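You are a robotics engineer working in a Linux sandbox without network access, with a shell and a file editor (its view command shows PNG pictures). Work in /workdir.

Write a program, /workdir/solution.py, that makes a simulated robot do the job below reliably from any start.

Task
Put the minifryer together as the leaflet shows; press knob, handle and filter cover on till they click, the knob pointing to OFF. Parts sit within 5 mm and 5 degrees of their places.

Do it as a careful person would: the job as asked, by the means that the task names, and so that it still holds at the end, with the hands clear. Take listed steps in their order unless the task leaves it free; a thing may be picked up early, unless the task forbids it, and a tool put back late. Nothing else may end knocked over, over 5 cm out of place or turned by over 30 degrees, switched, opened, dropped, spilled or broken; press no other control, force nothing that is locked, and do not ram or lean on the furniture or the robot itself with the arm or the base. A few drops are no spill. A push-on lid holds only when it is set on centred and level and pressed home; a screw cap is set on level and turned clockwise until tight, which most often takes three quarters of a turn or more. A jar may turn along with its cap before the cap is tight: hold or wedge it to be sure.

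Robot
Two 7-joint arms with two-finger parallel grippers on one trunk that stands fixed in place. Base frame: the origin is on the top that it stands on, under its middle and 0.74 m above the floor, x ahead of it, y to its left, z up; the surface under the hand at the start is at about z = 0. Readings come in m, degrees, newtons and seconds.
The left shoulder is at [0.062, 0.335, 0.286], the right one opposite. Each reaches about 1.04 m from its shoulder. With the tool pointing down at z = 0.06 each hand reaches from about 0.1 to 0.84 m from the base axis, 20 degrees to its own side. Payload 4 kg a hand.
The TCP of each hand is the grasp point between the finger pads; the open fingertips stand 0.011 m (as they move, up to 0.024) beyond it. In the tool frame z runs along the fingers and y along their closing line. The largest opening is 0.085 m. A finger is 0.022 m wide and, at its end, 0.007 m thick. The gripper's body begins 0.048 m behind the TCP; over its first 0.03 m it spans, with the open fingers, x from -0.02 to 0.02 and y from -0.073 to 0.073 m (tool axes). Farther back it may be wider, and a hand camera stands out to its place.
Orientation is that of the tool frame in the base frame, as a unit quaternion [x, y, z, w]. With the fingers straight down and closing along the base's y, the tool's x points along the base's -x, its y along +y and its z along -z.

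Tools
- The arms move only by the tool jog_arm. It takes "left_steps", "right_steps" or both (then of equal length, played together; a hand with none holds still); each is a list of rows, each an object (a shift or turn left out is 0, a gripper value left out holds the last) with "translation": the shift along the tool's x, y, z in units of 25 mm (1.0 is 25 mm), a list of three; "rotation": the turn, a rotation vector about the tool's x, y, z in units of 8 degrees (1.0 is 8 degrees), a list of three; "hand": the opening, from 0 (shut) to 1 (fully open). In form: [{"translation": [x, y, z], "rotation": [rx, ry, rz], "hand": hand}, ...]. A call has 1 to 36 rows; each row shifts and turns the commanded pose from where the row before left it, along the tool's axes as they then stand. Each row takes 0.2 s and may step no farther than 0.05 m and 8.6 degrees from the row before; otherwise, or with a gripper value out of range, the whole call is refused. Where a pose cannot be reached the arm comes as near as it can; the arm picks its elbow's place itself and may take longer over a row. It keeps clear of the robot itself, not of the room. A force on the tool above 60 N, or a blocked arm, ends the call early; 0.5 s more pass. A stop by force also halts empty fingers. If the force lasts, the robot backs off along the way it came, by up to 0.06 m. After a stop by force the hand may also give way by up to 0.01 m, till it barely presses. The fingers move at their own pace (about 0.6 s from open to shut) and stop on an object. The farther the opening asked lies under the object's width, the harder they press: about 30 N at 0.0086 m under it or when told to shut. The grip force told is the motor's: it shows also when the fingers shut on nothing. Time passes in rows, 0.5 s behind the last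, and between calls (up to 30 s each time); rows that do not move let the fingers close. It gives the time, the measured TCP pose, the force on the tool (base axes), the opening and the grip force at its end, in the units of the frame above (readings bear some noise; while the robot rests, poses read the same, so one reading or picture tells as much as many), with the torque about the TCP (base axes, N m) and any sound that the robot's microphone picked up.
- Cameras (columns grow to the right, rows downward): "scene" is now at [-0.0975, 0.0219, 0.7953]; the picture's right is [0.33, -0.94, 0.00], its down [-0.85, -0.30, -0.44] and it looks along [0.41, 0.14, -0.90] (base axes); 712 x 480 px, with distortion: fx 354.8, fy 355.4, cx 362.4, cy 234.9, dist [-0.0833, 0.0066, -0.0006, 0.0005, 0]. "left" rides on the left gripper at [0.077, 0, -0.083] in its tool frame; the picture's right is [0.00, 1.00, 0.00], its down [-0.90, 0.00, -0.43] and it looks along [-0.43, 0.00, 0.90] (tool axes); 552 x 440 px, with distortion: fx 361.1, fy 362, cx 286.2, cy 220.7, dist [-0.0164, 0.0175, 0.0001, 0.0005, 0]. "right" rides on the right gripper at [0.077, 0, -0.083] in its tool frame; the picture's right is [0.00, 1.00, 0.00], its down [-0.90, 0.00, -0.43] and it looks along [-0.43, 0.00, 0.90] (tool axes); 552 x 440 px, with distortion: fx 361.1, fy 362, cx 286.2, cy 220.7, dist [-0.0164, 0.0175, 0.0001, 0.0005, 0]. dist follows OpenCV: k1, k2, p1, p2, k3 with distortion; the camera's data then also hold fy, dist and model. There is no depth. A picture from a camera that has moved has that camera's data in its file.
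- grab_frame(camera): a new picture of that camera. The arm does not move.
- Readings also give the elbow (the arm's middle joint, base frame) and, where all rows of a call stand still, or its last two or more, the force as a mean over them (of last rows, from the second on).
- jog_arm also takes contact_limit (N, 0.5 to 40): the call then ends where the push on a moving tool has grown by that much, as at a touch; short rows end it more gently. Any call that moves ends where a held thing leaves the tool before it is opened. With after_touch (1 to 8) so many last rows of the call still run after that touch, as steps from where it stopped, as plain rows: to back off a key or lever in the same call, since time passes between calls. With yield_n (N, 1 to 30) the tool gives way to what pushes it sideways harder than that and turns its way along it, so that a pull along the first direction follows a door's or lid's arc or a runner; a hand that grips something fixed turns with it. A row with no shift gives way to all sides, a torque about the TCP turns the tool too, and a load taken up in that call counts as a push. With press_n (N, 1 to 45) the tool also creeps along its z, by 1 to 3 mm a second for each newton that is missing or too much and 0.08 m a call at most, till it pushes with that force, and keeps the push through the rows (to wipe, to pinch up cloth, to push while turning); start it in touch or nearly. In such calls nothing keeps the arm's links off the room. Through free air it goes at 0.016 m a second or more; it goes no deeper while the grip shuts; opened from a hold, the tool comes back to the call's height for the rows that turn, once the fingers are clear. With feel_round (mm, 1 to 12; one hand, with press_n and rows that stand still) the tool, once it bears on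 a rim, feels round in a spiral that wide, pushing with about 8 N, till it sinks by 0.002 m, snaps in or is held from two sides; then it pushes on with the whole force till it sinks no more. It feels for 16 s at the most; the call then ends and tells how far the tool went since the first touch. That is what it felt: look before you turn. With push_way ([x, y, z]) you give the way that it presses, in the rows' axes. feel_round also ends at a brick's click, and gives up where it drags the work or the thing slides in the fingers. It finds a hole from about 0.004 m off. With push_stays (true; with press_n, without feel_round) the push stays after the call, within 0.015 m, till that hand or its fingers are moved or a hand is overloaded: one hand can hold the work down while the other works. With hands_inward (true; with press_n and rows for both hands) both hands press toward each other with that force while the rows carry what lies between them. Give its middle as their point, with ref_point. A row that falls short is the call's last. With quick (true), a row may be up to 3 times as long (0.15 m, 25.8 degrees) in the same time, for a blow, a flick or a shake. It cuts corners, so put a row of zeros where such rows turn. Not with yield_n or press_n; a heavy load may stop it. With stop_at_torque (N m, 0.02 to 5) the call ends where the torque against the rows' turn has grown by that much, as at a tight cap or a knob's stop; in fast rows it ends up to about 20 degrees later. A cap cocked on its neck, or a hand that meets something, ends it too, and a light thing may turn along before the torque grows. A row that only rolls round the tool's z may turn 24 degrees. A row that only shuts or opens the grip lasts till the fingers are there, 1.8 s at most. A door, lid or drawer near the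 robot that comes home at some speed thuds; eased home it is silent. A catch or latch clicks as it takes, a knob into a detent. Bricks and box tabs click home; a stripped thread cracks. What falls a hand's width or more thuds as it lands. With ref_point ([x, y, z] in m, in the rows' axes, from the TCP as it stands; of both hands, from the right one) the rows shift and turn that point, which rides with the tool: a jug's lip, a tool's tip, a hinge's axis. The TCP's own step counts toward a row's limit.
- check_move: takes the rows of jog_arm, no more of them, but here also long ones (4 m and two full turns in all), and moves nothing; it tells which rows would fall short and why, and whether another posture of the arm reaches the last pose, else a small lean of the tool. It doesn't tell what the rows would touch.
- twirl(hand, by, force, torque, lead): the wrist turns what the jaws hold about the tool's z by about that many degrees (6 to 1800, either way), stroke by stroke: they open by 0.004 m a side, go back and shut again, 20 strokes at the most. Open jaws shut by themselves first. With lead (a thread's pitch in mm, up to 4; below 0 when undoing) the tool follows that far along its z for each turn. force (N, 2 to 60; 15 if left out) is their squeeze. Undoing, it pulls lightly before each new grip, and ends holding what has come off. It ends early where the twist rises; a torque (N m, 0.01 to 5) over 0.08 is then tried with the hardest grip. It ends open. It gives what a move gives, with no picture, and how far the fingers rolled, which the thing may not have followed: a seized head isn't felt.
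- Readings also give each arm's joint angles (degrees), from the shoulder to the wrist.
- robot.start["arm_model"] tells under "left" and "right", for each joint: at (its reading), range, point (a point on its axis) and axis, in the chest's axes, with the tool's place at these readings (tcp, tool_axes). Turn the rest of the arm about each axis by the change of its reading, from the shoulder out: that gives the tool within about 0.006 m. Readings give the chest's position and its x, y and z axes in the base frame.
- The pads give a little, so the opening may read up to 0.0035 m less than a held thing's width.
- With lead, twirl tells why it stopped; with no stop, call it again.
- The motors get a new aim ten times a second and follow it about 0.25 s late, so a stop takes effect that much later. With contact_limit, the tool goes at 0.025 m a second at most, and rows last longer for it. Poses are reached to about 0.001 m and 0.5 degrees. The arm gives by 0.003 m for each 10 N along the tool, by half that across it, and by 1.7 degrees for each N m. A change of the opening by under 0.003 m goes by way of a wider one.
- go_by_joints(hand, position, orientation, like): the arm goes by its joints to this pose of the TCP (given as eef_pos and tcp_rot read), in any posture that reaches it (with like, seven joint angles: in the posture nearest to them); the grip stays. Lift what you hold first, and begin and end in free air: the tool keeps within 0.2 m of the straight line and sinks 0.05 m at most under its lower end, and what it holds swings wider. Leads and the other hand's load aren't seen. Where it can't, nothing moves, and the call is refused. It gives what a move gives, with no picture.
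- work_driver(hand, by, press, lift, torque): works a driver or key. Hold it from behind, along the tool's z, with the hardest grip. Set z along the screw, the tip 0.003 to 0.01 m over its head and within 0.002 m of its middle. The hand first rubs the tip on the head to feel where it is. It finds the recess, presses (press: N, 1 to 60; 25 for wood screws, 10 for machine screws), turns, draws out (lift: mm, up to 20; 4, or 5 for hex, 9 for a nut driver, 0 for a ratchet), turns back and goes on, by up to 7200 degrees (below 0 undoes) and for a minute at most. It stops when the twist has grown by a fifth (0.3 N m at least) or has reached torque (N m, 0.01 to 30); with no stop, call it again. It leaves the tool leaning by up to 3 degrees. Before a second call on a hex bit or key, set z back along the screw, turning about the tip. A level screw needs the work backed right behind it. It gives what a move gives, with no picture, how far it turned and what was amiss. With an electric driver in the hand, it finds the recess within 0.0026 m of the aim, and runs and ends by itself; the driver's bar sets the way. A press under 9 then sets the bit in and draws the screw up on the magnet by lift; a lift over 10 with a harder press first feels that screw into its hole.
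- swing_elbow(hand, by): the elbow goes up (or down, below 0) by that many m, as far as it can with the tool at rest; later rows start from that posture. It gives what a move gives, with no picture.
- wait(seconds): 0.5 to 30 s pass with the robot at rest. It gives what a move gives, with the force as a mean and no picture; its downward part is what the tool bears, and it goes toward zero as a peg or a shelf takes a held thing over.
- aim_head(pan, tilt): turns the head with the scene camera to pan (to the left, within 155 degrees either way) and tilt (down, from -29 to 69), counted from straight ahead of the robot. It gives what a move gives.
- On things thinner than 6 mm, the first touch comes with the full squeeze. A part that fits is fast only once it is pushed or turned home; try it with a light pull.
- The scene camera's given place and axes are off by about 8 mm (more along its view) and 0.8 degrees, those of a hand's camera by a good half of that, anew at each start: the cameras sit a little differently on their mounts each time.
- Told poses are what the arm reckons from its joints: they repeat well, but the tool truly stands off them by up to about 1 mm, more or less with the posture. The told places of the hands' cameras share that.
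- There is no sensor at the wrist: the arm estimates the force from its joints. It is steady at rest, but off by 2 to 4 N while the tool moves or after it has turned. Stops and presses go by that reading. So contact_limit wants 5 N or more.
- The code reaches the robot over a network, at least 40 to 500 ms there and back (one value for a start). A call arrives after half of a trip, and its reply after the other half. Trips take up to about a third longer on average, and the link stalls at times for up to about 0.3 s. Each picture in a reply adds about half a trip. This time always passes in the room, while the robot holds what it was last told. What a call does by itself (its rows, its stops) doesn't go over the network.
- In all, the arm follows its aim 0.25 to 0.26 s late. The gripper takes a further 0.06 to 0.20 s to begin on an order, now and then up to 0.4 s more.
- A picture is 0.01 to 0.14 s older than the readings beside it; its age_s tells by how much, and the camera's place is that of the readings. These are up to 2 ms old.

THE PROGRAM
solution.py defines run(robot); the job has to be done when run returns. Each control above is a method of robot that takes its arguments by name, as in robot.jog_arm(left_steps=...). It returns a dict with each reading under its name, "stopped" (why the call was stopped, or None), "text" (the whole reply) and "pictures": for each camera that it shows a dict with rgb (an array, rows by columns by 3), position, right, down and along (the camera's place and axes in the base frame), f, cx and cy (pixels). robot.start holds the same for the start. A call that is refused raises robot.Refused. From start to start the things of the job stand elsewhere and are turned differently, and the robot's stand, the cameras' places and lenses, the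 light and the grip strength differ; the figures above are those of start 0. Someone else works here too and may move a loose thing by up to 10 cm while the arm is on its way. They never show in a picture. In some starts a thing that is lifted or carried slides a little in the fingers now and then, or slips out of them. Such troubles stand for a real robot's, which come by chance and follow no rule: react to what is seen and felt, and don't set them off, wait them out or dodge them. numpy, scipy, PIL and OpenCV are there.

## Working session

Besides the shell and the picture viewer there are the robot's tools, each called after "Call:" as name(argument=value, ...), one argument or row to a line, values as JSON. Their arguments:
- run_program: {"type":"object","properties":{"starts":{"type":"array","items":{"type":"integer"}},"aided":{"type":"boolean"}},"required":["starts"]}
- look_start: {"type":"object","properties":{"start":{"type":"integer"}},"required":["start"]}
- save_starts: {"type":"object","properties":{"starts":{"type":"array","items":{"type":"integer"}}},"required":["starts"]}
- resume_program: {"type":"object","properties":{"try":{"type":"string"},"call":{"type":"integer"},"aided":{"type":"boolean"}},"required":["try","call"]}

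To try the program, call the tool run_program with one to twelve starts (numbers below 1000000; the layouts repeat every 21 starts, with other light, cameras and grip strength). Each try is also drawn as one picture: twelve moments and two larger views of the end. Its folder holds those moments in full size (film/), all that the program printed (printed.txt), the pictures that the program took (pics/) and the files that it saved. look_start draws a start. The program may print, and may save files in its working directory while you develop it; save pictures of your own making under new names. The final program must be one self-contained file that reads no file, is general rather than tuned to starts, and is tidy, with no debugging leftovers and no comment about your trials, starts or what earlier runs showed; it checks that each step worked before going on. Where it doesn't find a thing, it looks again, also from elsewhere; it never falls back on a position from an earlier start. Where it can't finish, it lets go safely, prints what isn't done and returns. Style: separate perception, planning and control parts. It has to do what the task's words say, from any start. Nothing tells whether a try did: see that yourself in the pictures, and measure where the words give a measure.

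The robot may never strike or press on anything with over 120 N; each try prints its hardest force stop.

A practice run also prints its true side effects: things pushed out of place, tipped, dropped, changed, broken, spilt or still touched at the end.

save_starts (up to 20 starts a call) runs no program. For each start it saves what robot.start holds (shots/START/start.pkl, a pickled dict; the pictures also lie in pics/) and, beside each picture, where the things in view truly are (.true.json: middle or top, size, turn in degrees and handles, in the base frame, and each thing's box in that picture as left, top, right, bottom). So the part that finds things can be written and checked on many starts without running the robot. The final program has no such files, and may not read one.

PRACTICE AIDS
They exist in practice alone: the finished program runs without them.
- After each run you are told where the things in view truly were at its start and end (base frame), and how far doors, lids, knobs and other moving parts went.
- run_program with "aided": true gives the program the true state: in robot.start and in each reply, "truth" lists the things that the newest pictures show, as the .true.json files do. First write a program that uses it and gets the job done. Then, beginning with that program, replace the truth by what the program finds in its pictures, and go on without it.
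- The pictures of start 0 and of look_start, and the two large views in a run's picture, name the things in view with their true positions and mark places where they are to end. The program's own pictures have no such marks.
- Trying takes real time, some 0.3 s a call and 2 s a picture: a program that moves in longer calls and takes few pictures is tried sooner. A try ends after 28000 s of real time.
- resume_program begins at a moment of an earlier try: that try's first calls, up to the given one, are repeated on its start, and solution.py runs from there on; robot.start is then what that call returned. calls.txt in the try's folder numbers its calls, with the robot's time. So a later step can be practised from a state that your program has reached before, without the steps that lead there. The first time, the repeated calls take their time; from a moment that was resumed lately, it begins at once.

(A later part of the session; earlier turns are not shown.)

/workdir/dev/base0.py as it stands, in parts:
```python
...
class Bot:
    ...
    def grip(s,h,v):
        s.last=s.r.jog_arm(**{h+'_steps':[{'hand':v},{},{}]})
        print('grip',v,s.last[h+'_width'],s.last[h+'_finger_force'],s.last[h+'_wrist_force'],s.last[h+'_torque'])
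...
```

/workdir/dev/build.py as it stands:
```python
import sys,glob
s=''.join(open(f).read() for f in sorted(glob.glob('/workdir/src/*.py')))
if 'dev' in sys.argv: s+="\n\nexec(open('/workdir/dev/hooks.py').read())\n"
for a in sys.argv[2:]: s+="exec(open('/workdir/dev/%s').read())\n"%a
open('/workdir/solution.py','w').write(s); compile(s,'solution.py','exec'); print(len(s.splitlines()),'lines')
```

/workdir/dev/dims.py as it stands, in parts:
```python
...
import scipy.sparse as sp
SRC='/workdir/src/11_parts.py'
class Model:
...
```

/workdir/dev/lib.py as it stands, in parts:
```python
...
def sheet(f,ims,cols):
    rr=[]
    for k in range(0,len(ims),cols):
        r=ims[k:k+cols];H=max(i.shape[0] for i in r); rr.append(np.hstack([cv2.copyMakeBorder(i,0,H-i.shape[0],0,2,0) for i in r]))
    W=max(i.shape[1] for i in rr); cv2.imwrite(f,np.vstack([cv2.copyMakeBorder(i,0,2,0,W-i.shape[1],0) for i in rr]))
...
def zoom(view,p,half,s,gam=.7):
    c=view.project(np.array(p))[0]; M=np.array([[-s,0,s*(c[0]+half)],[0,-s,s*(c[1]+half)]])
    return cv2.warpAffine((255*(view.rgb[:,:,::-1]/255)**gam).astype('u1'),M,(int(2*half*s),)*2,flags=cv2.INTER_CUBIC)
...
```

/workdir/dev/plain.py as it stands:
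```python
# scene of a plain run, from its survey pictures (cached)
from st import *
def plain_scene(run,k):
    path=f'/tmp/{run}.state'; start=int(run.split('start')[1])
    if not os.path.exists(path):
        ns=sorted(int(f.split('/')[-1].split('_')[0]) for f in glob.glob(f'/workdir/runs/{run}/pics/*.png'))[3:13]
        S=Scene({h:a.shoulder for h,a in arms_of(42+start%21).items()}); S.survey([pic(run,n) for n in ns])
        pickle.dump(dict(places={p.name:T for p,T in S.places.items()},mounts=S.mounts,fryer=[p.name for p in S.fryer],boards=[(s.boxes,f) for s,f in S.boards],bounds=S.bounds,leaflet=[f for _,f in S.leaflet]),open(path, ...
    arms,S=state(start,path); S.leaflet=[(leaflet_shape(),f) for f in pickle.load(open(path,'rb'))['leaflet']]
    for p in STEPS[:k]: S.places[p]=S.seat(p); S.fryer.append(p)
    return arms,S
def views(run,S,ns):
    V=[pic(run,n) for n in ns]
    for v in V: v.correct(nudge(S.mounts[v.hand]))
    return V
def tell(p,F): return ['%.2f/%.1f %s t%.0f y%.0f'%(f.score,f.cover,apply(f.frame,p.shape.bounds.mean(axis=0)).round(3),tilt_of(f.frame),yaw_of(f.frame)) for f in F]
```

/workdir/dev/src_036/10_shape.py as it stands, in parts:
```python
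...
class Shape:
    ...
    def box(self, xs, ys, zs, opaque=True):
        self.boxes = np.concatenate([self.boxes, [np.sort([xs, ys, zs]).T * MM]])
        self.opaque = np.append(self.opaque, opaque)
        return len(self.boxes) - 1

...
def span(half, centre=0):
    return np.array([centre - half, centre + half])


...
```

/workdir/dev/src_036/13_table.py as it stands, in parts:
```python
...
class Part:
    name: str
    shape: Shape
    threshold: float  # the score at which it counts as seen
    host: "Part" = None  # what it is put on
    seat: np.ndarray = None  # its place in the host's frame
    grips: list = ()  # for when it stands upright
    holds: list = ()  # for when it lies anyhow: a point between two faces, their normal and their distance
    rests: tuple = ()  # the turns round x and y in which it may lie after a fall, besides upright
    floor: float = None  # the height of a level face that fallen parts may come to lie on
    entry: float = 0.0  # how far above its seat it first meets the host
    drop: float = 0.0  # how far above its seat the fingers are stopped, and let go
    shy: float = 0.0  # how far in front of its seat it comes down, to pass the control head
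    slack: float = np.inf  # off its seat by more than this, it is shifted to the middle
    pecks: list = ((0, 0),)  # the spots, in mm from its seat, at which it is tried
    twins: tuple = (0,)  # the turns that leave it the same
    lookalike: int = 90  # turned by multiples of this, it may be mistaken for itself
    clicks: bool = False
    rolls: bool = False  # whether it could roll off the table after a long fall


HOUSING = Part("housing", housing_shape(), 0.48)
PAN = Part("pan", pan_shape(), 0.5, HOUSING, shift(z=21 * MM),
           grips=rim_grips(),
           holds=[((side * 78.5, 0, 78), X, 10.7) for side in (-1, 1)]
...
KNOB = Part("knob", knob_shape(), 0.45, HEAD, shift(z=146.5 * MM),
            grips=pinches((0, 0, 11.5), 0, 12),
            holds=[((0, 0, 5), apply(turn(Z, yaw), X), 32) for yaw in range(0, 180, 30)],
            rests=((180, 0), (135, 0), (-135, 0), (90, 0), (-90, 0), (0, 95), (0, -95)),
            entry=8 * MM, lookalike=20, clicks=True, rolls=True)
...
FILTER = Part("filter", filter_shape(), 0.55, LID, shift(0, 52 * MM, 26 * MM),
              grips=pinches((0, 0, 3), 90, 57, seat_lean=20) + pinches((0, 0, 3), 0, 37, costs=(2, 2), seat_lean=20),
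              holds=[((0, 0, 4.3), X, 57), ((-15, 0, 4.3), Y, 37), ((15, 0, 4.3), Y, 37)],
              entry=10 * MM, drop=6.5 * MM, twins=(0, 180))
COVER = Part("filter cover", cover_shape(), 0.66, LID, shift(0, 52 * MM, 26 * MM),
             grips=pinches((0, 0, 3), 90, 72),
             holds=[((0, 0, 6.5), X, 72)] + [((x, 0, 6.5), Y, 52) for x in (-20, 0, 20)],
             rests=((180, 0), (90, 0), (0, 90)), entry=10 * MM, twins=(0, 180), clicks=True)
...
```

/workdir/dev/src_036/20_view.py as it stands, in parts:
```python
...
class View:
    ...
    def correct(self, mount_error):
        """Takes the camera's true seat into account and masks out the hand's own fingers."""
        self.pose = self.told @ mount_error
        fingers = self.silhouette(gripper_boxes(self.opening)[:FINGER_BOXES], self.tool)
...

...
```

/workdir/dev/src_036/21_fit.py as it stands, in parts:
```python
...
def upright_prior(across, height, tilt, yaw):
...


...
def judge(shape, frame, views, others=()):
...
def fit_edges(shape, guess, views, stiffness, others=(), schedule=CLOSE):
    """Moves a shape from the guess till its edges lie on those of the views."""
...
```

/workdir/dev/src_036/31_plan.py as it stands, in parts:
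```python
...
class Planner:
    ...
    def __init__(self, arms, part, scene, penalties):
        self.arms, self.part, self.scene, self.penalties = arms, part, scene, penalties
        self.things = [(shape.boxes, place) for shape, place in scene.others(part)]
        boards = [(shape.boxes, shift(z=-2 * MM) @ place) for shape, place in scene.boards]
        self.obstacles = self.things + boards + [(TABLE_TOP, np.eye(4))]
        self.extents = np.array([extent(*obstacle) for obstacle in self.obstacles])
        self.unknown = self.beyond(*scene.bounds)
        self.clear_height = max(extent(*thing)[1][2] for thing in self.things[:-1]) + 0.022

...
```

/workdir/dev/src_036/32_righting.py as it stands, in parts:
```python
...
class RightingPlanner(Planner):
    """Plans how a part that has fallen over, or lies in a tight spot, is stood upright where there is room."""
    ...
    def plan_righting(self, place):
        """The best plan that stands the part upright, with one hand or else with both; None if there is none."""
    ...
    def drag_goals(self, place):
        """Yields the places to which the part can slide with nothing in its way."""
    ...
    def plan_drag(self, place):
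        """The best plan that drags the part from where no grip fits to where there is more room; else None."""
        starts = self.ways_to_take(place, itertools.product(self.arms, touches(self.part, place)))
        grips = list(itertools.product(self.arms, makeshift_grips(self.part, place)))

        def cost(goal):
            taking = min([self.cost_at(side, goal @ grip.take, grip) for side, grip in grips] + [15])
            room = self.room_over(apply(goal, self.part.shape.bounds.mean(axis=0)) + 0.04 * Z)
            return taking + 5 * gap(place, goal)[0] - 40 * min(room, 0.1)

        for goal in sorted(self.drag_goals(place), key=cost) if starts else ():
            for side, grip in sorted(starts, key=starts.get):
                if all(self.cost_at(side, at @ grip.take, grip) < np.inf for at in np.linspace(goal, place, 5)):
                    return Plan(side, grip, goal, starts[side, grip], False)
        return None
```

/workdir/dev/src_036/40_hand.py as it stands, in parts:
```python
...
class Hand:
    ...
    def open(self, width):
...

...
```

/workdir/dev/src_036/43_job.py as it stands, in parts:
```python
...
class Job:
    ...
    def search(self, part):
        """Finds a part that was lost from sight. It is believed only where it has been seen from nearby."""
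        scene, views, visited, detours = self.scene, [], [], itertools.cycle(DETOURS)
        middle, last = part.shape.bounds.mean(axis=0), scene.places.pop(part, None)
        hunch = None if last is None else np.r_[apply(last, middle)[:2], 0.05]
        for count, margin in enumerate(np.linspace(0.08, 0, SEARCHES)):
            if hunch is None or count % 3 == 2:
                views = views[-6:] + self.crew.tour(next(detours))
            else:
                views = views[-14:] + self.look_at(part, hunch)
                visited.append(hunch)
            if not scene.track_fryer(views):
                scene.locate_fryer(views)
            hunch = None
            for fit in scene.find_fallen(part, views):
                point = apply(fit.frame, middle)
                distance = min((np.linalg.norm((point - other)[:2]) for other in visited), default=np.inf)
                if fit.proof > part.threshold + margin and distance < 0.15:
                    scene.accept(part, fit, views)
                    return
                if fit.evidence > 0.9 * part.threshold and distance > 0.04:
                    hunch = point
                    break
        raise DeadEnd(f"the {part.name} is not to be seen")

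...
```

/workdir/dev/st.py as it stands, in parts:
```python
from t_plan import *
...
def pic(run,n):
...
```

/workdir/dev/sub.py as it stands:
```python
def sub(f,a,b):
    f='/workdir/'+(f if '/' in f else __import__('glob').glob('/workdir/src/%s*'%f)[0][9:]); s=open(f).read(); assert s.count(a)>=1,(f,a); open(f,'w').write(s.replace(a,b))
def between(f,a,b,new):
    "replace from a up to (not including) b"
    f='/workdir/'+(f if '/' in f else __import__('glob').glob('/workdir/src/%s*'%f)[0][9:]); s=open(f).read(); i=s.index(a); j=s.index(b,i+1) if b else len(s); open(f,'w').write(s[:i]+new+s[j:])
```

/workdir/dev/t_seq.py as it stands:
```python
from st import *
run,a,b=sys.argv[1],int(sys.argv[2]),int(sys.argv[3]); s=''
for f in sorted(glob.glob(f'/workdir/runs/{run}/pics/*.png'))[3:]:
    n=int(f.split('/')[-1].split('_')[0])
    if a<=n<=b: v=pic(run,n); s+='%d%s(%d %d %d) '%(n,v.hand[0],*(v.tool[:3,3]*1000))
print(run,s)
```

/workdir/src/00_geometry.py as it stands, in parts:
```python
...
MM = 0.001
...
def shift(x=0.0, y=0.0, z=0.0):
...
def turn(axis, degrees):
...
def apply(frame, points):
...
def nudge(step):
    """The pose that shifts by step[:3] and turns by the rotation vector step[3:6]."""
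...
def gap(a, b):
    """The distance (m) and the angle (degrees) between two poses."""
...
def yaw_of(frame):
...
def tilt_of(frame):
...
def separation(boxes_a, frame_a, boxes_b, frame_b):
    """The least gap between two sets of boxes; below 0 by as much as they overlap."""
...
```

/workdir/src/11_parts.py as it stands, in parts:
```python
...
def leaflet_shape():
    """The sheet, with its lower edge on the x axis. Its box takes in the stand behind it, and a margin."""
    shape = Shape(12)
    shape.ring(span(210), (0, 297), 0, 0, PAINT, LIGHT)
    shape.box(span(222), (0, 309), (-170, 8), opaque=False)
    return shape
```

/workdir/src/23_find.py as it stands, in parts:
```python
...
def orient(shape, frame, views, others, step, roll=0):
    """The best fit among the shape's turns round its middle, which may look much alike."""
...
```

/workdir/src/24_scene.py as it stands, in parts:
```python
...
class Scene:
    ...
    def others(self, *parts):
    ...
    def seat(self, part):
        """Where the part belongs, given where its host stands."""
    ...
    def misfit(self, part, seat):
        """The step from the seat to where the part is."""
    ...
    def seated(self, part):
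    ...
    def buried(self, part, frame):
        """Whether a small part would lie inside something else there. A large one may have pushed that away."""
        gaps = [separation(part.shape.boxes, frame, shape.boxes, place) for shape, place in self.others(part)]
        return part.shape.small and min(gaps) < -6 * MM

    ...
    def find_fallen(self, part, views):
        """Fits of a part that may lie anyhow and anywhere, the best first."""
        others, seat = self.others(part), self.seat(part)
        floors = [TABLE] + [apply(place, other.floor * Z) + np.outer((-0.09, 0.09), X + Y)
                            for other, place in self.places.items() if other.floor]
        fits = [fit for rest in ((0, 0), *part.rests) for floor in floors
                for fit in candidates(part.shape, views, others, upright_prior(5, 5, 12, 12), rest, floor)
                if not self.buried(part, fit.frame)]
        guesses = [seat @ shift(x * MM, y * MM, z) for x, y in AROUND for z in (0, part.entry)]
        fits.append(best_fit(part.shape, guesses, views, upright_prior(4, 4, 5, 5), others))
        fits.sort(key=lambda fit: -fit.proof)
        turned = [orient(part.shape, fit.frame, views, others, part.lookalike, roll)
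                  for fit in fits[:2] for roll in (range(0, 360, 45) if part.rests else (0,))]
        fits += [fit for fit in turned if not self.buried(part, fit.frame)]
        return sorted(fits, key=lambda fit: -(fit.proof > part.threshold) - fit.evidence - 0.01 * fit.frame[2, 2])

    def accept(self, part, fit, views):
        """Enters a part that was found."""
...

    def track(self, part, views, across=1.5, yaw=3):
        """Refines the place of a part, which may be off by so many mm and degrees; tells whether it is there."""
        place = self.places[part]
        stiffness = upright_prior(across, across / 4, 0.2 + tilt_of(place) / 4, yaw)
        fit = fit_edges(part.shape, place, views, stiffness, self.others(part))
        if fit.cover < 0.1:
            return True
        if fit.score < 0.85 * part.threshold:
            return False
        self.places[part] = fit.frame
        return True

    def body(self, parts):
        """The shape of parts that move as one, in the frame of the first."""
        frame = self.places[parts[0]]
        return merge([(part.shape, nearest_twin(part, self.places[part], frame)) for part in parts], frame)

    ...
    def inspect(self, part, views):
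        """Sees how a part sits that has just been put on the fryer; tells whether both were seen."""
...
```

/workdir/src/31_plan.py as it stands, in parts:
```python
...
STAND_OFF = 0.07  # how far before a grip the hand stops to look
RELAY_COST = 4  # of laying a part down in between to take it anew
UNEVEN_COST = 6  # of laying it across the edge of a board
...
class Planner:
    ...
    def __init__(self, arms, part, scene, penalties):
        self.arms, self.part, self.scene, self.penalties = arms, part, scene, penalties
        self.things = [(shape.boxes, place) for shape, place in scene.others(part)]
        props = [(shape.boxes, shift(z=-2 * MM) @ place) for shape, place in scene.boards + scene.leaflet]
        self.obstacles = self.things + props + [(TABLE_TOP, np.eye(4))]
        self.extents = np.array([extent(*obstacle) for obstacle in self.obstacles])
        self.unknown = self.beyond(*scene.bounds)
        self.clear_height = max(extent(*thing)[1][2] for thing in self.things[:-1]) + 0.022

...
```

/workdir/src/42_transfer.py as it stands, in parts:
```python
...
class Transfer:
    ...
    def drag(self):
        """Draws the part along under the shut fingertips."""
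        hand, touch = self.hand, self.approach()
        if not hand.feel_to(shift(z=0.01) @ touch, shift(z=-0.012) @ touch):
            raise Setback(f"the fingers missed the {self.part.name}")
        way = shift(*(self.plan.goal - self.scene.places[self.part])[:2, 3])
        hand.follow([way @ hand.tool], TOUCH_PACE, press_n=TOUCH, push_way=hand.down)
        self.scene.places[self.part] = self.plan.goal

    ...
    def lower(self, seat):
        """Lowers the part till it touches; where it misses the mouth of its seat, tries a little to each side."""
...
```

```bash
cd /workdir/dev; python t_seq.py 040_start154 100 330; cat > tmp2.py <<'E'
from plain import *
run='040_start150'; arms,S=plain_scene(run,6); S.places[FILTER]=S.seat(FILTER)@shift(z=.006)
V=views(run,S,(403,407,410)); print(S.inspect(FILTER,V),S.seated(FILTER),(S.misfit(FILTER,S.seat(FILTER))*([1e3]*3+[57.3]*3)).round(1))
c=apply(S.seat(FILTER),[0,0,.005]); W=views(run,S,(403,407,410,419,427,430))
print(tell(FILTER,[judge(FILTER.shape,T,V,S.others(FILTER)) for T in (S.places[FILTER],S.seat(FILTER))]))
sheet('/tmp/s.png',[zoom(v,c,62,2) for v in W],6)
E
python tmp2.py
```

```text
040_start154 109l(386 115 214) 114l(318 118 339) 117l(351 59 339) 122r(474 -240 310) 127r(474 -240 212) 131r(475 -239 143) 135r(475 -239 281) 139r(497 109 281) 142r(498 108 285) 145r(499 108 266) 150r(499 108 284) 153r(498 108 286) 157r(499 108 266) 166r(503 108 176) 170r(482 77 340) 173r(519 77 340) 178l(503 109 309) 183l(502 108 234) 187l(502 108 164) 194l(500 109 177) 198l(493 145 339) 201l(528 133 339) 205l(323 -249 309) 210l(351 -311 113) 213l(352 -325 45) 217l(352 -325 97) 226l(262 -285 332) 229l(280 -188 318) 233l(328 -240 309) 238l(357 -301 115) 241l(359 -312 45) 245l(358 -312 97) 251l(502 113 243) 254l(501 113 250) 257l(500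 112 229) 266l(504 113 246) 269l(501 112 249) 272l(499 112 230) 281l(498 111 246) 284l(497 111 249) 287l(498 110 230) 308l(244 -306 333) 311l(262 -208 319) 316r(359 -301 310) 321r(360 -301 115) 324r(363 -313 45) 328r(363 -313 96) 
True False [ 0.   1.5  3.8 15.   0.  -1.2]
['0.89/2.7 [0.448 0.232 0.149] t15 y-92', '0.56/2.4 [0.447 0.232 0.145] t0 y-90']
```

View /tmp/s.png

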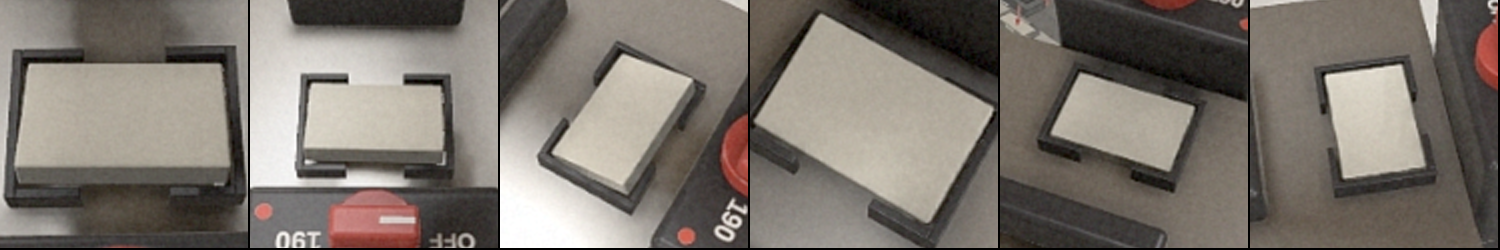

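```bash
cd /workdir/dev; python t_seq.py 040_start154 330 360; cat > tmp2.py <<'E'
from plain import *
run='040_start154'; arms,S=plain_scene(run,2)
ims=[]
for v in views(run,S,(241,245,251,254,257,272,287)):
    ims.append(zoom(v,apply(v.tool,[0,0,.035]),85,1.28))
ns=[n for n in sorted(int(f.split('/')[-1].split('_')[0]) for f in glob.glob(f'/workdir/runs/{run}/pics/*.png')) if n>=324][:7]
for v in views(run,S,ns):
    ims.append(zoom(v,apply(v.tool,[0,0,.035]),85,1.28))
sheet('/tmp/s.png',ims,7)
E
python tmp2.py
```

```text
040_start154 334r(499 103 243) 337r(505 103 246) 340r(505 103 226) 348r(505 103 235) 352r(521 81 340) 356r(491 81 339) 360l(505 108 309) 
```

View /tmp/s.png

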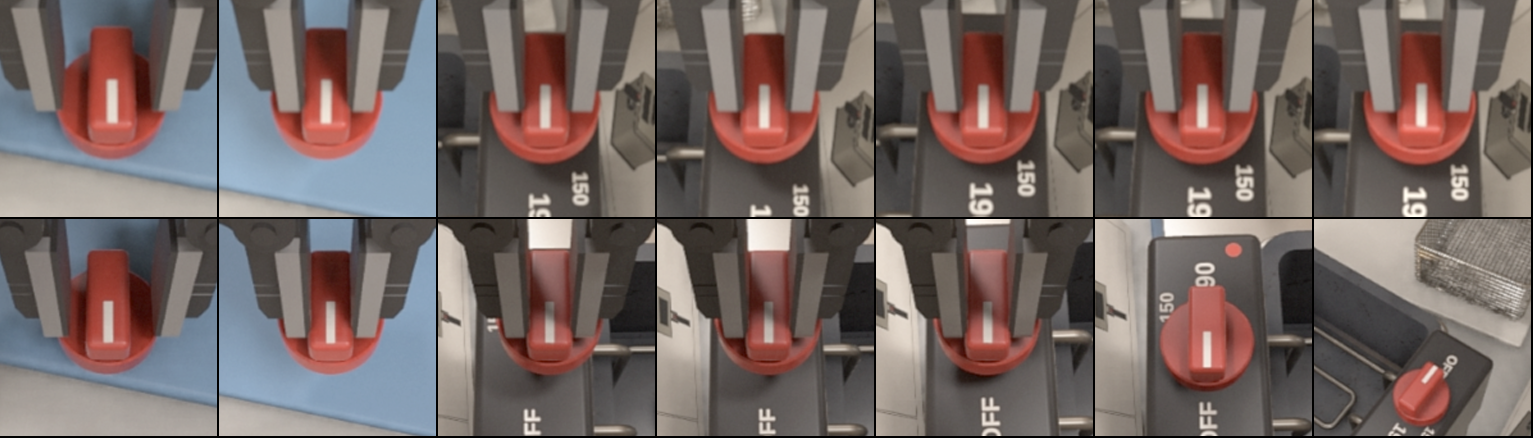

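```bash
cd /workdir/dev; cat > tmp2.py <<'E'
from plain import *
run='040_start154'; arms,S=plain_scene(run,2); S.places.pop(KNOB)
V=views(run,S,(226,229)); F=S.find_fallen(KNOB,V); print(*tell(KNOB,F[:6]),sep='\n')
S.accept(KNOB,F[0],V); T=S.places[KNOB]; print(yaw_of(T),tilt_of(T))
ims=[]
for n,w in ((226,.085),(229,.085),(233,.085),(238,.024),(241,.024)):
    v=pic(run,n); v.opening=w; v.correct(nudge(S.mounts[v.hand]))
    fs=[fit_edges(KNOB.shape,T@turn(Z,a),[v],upright_prior(1.5,.4,.2,3),S.others(KNOB)) for a in (0,180)]
    print(n,tell(KNOB,fs)); ims+=[zoom(v,apply(T,[0,0,.015]),30 if n<235 else 60,4 if n<235 else 2)]
sheet('/tmp/s.png',ims,7)
E
python tmp2.py
```

```text
0.60/2.0 [ 0.363 -0.317  0.019] t11 y-96
0.61/1.9 [ 0.365 -0.318  0.011] t128 y-109
0.61/1.9 [ 0.366 -0.318  0.01 ] t127 y70
0.61/1.9 [ 0.365 -0.318  0.011] t128 y-108
0.61/1.9 [ 0.365 -0.318  0.01 ] t128 y72
0.61/1.9 [ 0.364 -0.318  0.008] t149 y-5
-82.34762059941082 0.005020687704824372
226 ['0.57/1.0 [ 0.361 -0.317  0.019] t0 y-81', '0.71/1.0 [ 0.361 -0.317  0.019] t0 y97']
229 ['0.53/1.0 [ 0.361 -0.318  0.019] t0 y-80', '0.64/1.0 [ 0.361 -0.318  0.019] t0 y99']
233 ['0.62/1.0 [ 0.361 -0.317  0.019] t0 y-79', '0.84/1.0 [ 0.361 -0.317  0.019] t0 y100']
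238 ['0.62/1.0 [ 0.36  -0.317  0.019] t0 y-79', '0.84/1.0 [ 0.36  -0.317  0.019] t0 y101']
241 ['0.52/0.8 [ 0.361 -0.317  0.019] t0 y-78', '0.80/0.8 [ 0.361 -0.317  0.019] t0 y102']
```

View /tmp/s.png

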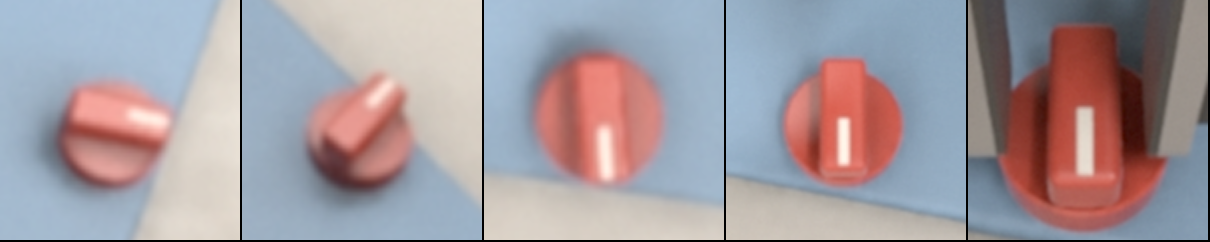

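```bash
cd /workdir; cp -r src dev/src_039; cd dev; python - <<'E'
from sub import *
sub('11' if 'rolls: bool' in open('/workdir/src/11_parts.py').read() else '13','''    rolls: bool = False  # whether it could roll off the table after a long fall
''','''    rolls: bool = False  # whether it could roll off the table after a long fall

    def threshold_at(self, frame):
        """Fallen over, a part hides its marks and scores lower."""
        return self.threshold if tilt_of(frame) < 30 else min(self.threshold, 0.58)
''')
sub('24','''        gaps = [separation(part.shape.boxes, frame, shape.boxes, place) for shape, place in self.others(part)]
''','''        things = self.others(part) + self.leaflet
        gaps = [separation(part.shape.boxes, frame, shape.boxes, place) for shape, place in things]
''')
sub('24','''        turned = [orient(part.shape, fit.frame, views, others, part.lookalike, roll)
                  for fit in fits[:2] for roll in (range(0, 360, 45) if part.rests else (0,))]
''','''        trials = [(fit, roll) for fit in fits[:2] for roll in (range(0, 360, 45) if part.rests else (0,))]
        trials += [(fit, 0) for fit in fits[2:] if tilt_of(fit.frame) < 30][:2]
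        turned = [orient(part.shape, fit.frame, views, others, part.lookalike, roll) for fit, roll in trials]
''')
sub('24','''        return sorted(fits, key=lambda fit: -(fit.proof > part.threshold) - fit.evidence - 0.01 * fit.frame[2, 2])
''','''        fits.sort(key=lambda fit: -fit.evidence - 0.01 * fit.frame[2, 2])
        return sorted(fits, key=lambda fit: fit.proof < part.threshold_at(fit.frame))
''')
between('24','    def track(self','    def body(','''    def track(self, part, views, across=1.5, yaw=3):
        """Refines the place of a part, which may be off by so many mm and degrees; tells whether it is there."""
        place, others = self.places[part], self.others(part)
        stiffness = upright_prior(across, across / 4, 0.2 + tilt_of(place) / 4, yaw)
        fit = fit_edges(part.shape, place, views, stiffness, others)
        if fit.cover < 0.1:
            return True
        least = 0.85 * part.threshold_at(place)
        if part is KNOB and tilt_of(place) < 30:  # only its pointer tells which way round it is
            least = max(least, judge(part.shape, fit.frame @ turn(Z, 180), views, others).score - 0.08)
        if fit.score >= least:
            self.places[part] = fit.frame
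        return fit.score >= least

''')
sub('43','''                point = apply(fit.frame, middle)
''','''                point, threshold = apply(fit.frame, middle), part.threshold_at(fit.frame)
''')
sub('43','fit.proof > part.threshold + margin','fit.proof > threshold + margin')
sub('43','fit.evidence > 0.9 * part.threshold and','fit.evidence > 0.9 * threshold and')
sub('32','''        for goal in sorted(self.drag_goals(place), key=cost) if starts else ():
''','''        wedged = gap(place, self.scene.seat(self.part))[0] < 0.01  # in the mouth of its seat it is only pressed down
        for goal in [place] if wedged or not starts else sorted(self.drag_goals(place), key=cost):
''')
sub('42','shift(z=-0.012) @ touch','shift(z=-0.016) @ touch')
E
cat > tmp2.py <<'E'
from plain import *
run='040_start154'; arms,S=plain_scene(run,2); S.places.pop(KNOB)
V=views(run,S,(226,229)); F=S.find_fallen(KNOB,V); print(*tell(KNOB,F[:3]))
S.accept(KNOB,F[0],V); T=S.places[KNOB]
for n,w in ((233,.085),(238,.024),(241,.024)):
    v=pic(run,n); v.opening=w; v.correct(nudge(S.mounts[v.hand])); r=[]
    for a in (0,180): S.places[KNOB]=T@turn(Z,a); r.append(S.track(KNOB,[v]))
    print(n,r)
run='040_start156'; arms,S=plain_scene(run,7); S.places.pop(COVER)
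V=views(run,S,(533,536)); F=S.find_fallen(COVER,V); print(*tell(COVER,F[:2]+[f for f in F if f.frame[0,3]>.4][:1])); S.accept(COVER,F[0],V)
r=RightingPlanner(arms,COVER,S,defaultdict(float)).plan_righting(S.places[COVER]); print(r and (r.side,r.cost,bool(r.then)))
run='040_start150'; arms,S=plain_scene(run,6); S.places[FILTER]=S.seat(FILTER)@shift(z=.006)
S.inspect(FILTER,views(run,S,(403,407,410))); pl=RightingPlanner(arms,FILTER,S,defaultdict(float)); r=pl.plan_drag(S.places[FILTER]); print(r.side,r.cost,gap(r.goal,S.places[FILTER]),(r.goal@r.grip.take).round(3))
E
python tmp2.py
```

```text
0.69/2.0 [ 0.361 -0.317  0.019] t1 y102 0.69/1.9 [ 0.362 -0.317  0.019] t4 y89 0.60/2.0 [ 0.363 -0.317  0.019] t11 y-96
233 [True, False]
238 [True, False]
241 [True, False]
0.68/2.0 [0.303 0.069 0.014] t176 y45 0.68/2.0 [0.303 0.069 0.014] t176 y-134 0.38/0.9 [0.423 0.238 0.158] t12 y-76
('right', np.float64(5.786031651456291), True)
left 0.5 (np.float64(0.0), np.float64(0.0)) [[-0.866 -0.5    0.     0.448]
 [-0.5    0.866  0.     0.232]
 [-0.    -0.    -1.     0.182]
 [ 0.     0.     0.     1.   ]]
```

```bash
cd /workdir/dev; python - <<'E'
from sub import *
sub('11','Its box takes in the stand behind it, and a margin.','Its box takes in the stand behind it.')
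sub('11','shape.box(span(222), (0, 309), (-170, 8), opaque=False)','shape.box(span(210), (0, 297), (-170, 0), opaque=False)')
sub('31','''        props = [(shape.boxes, shift(z=-2 * MM) @ place) for shape, place in scene.boards + scene.leaflet]
        self.obstacles = self.things + props + [''','''        boards = [(shape.boxes, shift(z=-2 * MM) @ place) for shape, place in scene.boards]
        leaflet = [(shape.boxes + span(LEAFLET_MARGIN)[:, None], place) for shape, place in scene.leaflet]
        self.obstacles = self.things + boards + leaflet + [''')
sub('31','''RELAY_COST = 4''','''LEAFLET_MARGIN = 0.01  # its stand topples at a light touch
RELAY_COST = 4''')
E
python t_144.py | tail -10 | head -1; python t_leaf.py 50 58; cd ..; python dev/build.py; python dev/unused.py
```

```text
route 1.5855252602970007 (12, [135, 61])
 8  9  | l  3.3  85  | l  0.6  41  | r  1.6  69  | l  0.1  42  | l  6.2 141 > l  0.6 219  | l  0.1  26  | r  3.1 149  | l  0.1 126 
16  7  | l  3.1  89  | l  3.4  47  | l  0.2  38  | l  0.1  66  | r  0.3 274  | l  0.1 125  | l  0.1 134  | l  1.0 111 
2293 lines
long lines 0 120
```

Call:
run_program(
  starts=[150,154,156],
)

```text
start 150: the program ran to its end; ended at 813 s after 433 calls; force stops 0; side effects: none; picture: runs/041_start150/film.png
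truly, at the start (base frame, m): minifryer housing middle [0.4, 0.234, 0.062], turned -90.0 degrees; oil pan middle [0.184, 0.552, 0.057], turned -146.0 degrees; control head middle [0.438, -0.285, 0.086], turned 143.0 degrees; small fry basket middle [0.46, 0.493, 0.06], turned -180.0 degrees; minifryer lid middle [0.424, -0.052, 0.034], turned -93.0 degrees; grease filter middle [0.241, -0.062, 0.013], turned 107.0 degrees; heat knob middle [0.264, -0.147, 0.019], turned -88.0 degrees; basket handle middle [0.187, 0.384, 0.016], turned 118.0 degrees; filter cover middle [0.179, 0.129, 0.007], turned 142.0 degrees; blue prep board middle [0.35, -0.118, 0.004], turned -93.0 degrees; minifryer leaflet middle [0.649, 0.206, 0.133], turned -90.0 degrees
truly, at the end (base frame, m): minifryer housing middle [0.4, 0.234, 0.062], turned -90.0 degrees; oil pan middle [0.396, 0.235, 0.071], turned -90.0 degrees; control head middle [0.434, 0.235, 0.105], turned -90.0 degrees; small fry basket middle [0.362, 0.233, 0.086], turned -90.0 degrees; minifryer lid middle [0.396, 0.234, 0.14], turned -90.0 degrees; grease filter middle [0.448, 0.234, 0.145], turned -89.0 degrees; heat knob middle [0.508, 0.235, 0.187], turned -89.0 degrees; basket handle middle [0.247, 0.234, 0.136], turned -90.0 degrees; filter cover middle [0.448, 0.235, 0.147], turned 90.0 degrees
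Trying again: the filter is not where it was

start 154: the program ran to its end; ended at 803 s after 447 calls; force stops 0; side effects: none; picture: runs/041_start154/film.png
truly, at the start (base frame, m): minifryer housing middle [0.392, 0.118, 0.062], turned -95.0 degrees; oil pan middle [0.239, 0.54, 0.058], turned 109.0 degrees; control head middle [0.489, -0.317, 0.085], turned 12.0 degrees; small fry basket middle [0.447, 0.386, 0.06], turned -176.0 degrees; minifryer lid middle [0.435, -0.101, 0.034], turned -90.0 degrees; grease filter middle [0.29, -0.041, 0.013], turned 164.0 degrees; heat knob middle [0.355, -0.331, 0.019], turned 97.0 degrees; basket handle middle [0.202, 0.34, 0.017], turned 168.0 degrees; filter cover middle [0.159, 0.043, 0.007], turned 163.0 degrees; blue prep board middle [0.365, -0.171, 0.004], turned -90.0 degrees; minifryer leaflet middle [0.65, 0.145, 0.133], turned -90.0 degrees
truly, at the end (base frame, m): minifryer housing middle [0.392, 0.118, 0.062], turned -95.0 degrees; oil pan middle [0.389, 0.118, 0.071], turned 85.0 degrees; control head middle [0.425, 0.114, 0.105], turned -95.0 degrees; small fry basket middle [0.354, 0.121, 0.086], turned -95.0 degrees; minifryer lid middle [0.388, 0.119, 0.14], turned -95.0 degrees; heat knob middle [0.499, 0.108, 0.187], turned -96.0 degrees; basket handle middle [0.239, 0.131, 0.136], turned -95.0 degrees; filter cover middle [0.44, 0.115, 0.147], turned 86.0 degrees
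Trying again: the filter is not where it was

start 156: the program ran to its end; ended at 826 s after 483 calls; force stops 0; side effects: none; picture: runs/041_start156/film.png
truly, at the start (base frame, m): minifryer housing middle [0.385, 0.242, 0.062], turned -87.0 degrees; oil pan middle [0.224, 0.658, 0.058], turned -47.0 degrees; control head middle [0.429, -0.219, 0.085], turned 55.0 degrees; small fry basket middle [0.442, 0.498, 0.06], turned -177.0 degrees; minifryer lid middle [0.403, 0.008, 0.034], turned -88.0 degrees; grease filter middle [0.232, 0.087, 0.013], turned 48.0 degrees; heat knob middle [0.183, -0.173, 0.019], turned -93.0 degrees; basket handle middle [0.209, 0.349, 0.015], turned -2.0 degrees; filter cover middle [0.138, -0.089, 0.011], turned -79.0 degrees; blue prep board middle [0.336, -0.064, 0.004], turned -88.0 degrees; minifryer leaflet middle [0.643, 0.265, 0.133], turned -90.0 degrees
truly, at the end (base frame, m): minifryer housing middle [0.385, 0.242, 0.062], turned -87.0 degrees; oil pan middle [0.381, 0.241, 0.071], turned -87.0 degrees; control head middle [0.418, 0.243, 0.105], turned -87.0 degrees; small fry basket middle [0.347, 0.238, 0.087], turned -87.0 degrees; minifryer lid middle [0.382, 0.241, 0.14], turned -87.0 degrees; heat knob middle [0.493, 0.247, 0.187], turned -87.0 degrees; basket handle middle [0.231, 0.233, 0.136], turned -88.0 degrees; filter cover middle [0.434, 0.244, 0.147], turned 93.0 degrees
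Trying again: the pan would not go home
```

```bash
cd /workdir && cp solution.py dev/solution_041.py && rm -rf dev/src_041 && cp -r src dev/src_041 && ls runs | tail -8 && cat runs/041_start156/printed.txt && wc -l src/*.py
```

```text
040_start152
040_start153
040_start154
040_start156
040_start157
041_start150
041_start154
041_start156
Trying again: the pan would not go home
   127 src/00_geometry.py
   185 src/10_shape.py
   158 src/11_parts.py
    48 src/12_gripper.py
   117 src/13_table.py
   169 src/20_view.py
    75 src/21_fit.py
    45 src/22_calibrate.py
    90 src/23_find.py
   226 src/24_scene.py
    54 src/30_arm.py
   274 src/31_plan.py
   107 src/32_righting.py
   134 src/40_hand.py
    43 src/41_crew.py
   237 src/42_transfer.py
   204 src/43_job.py
  2293 total
```

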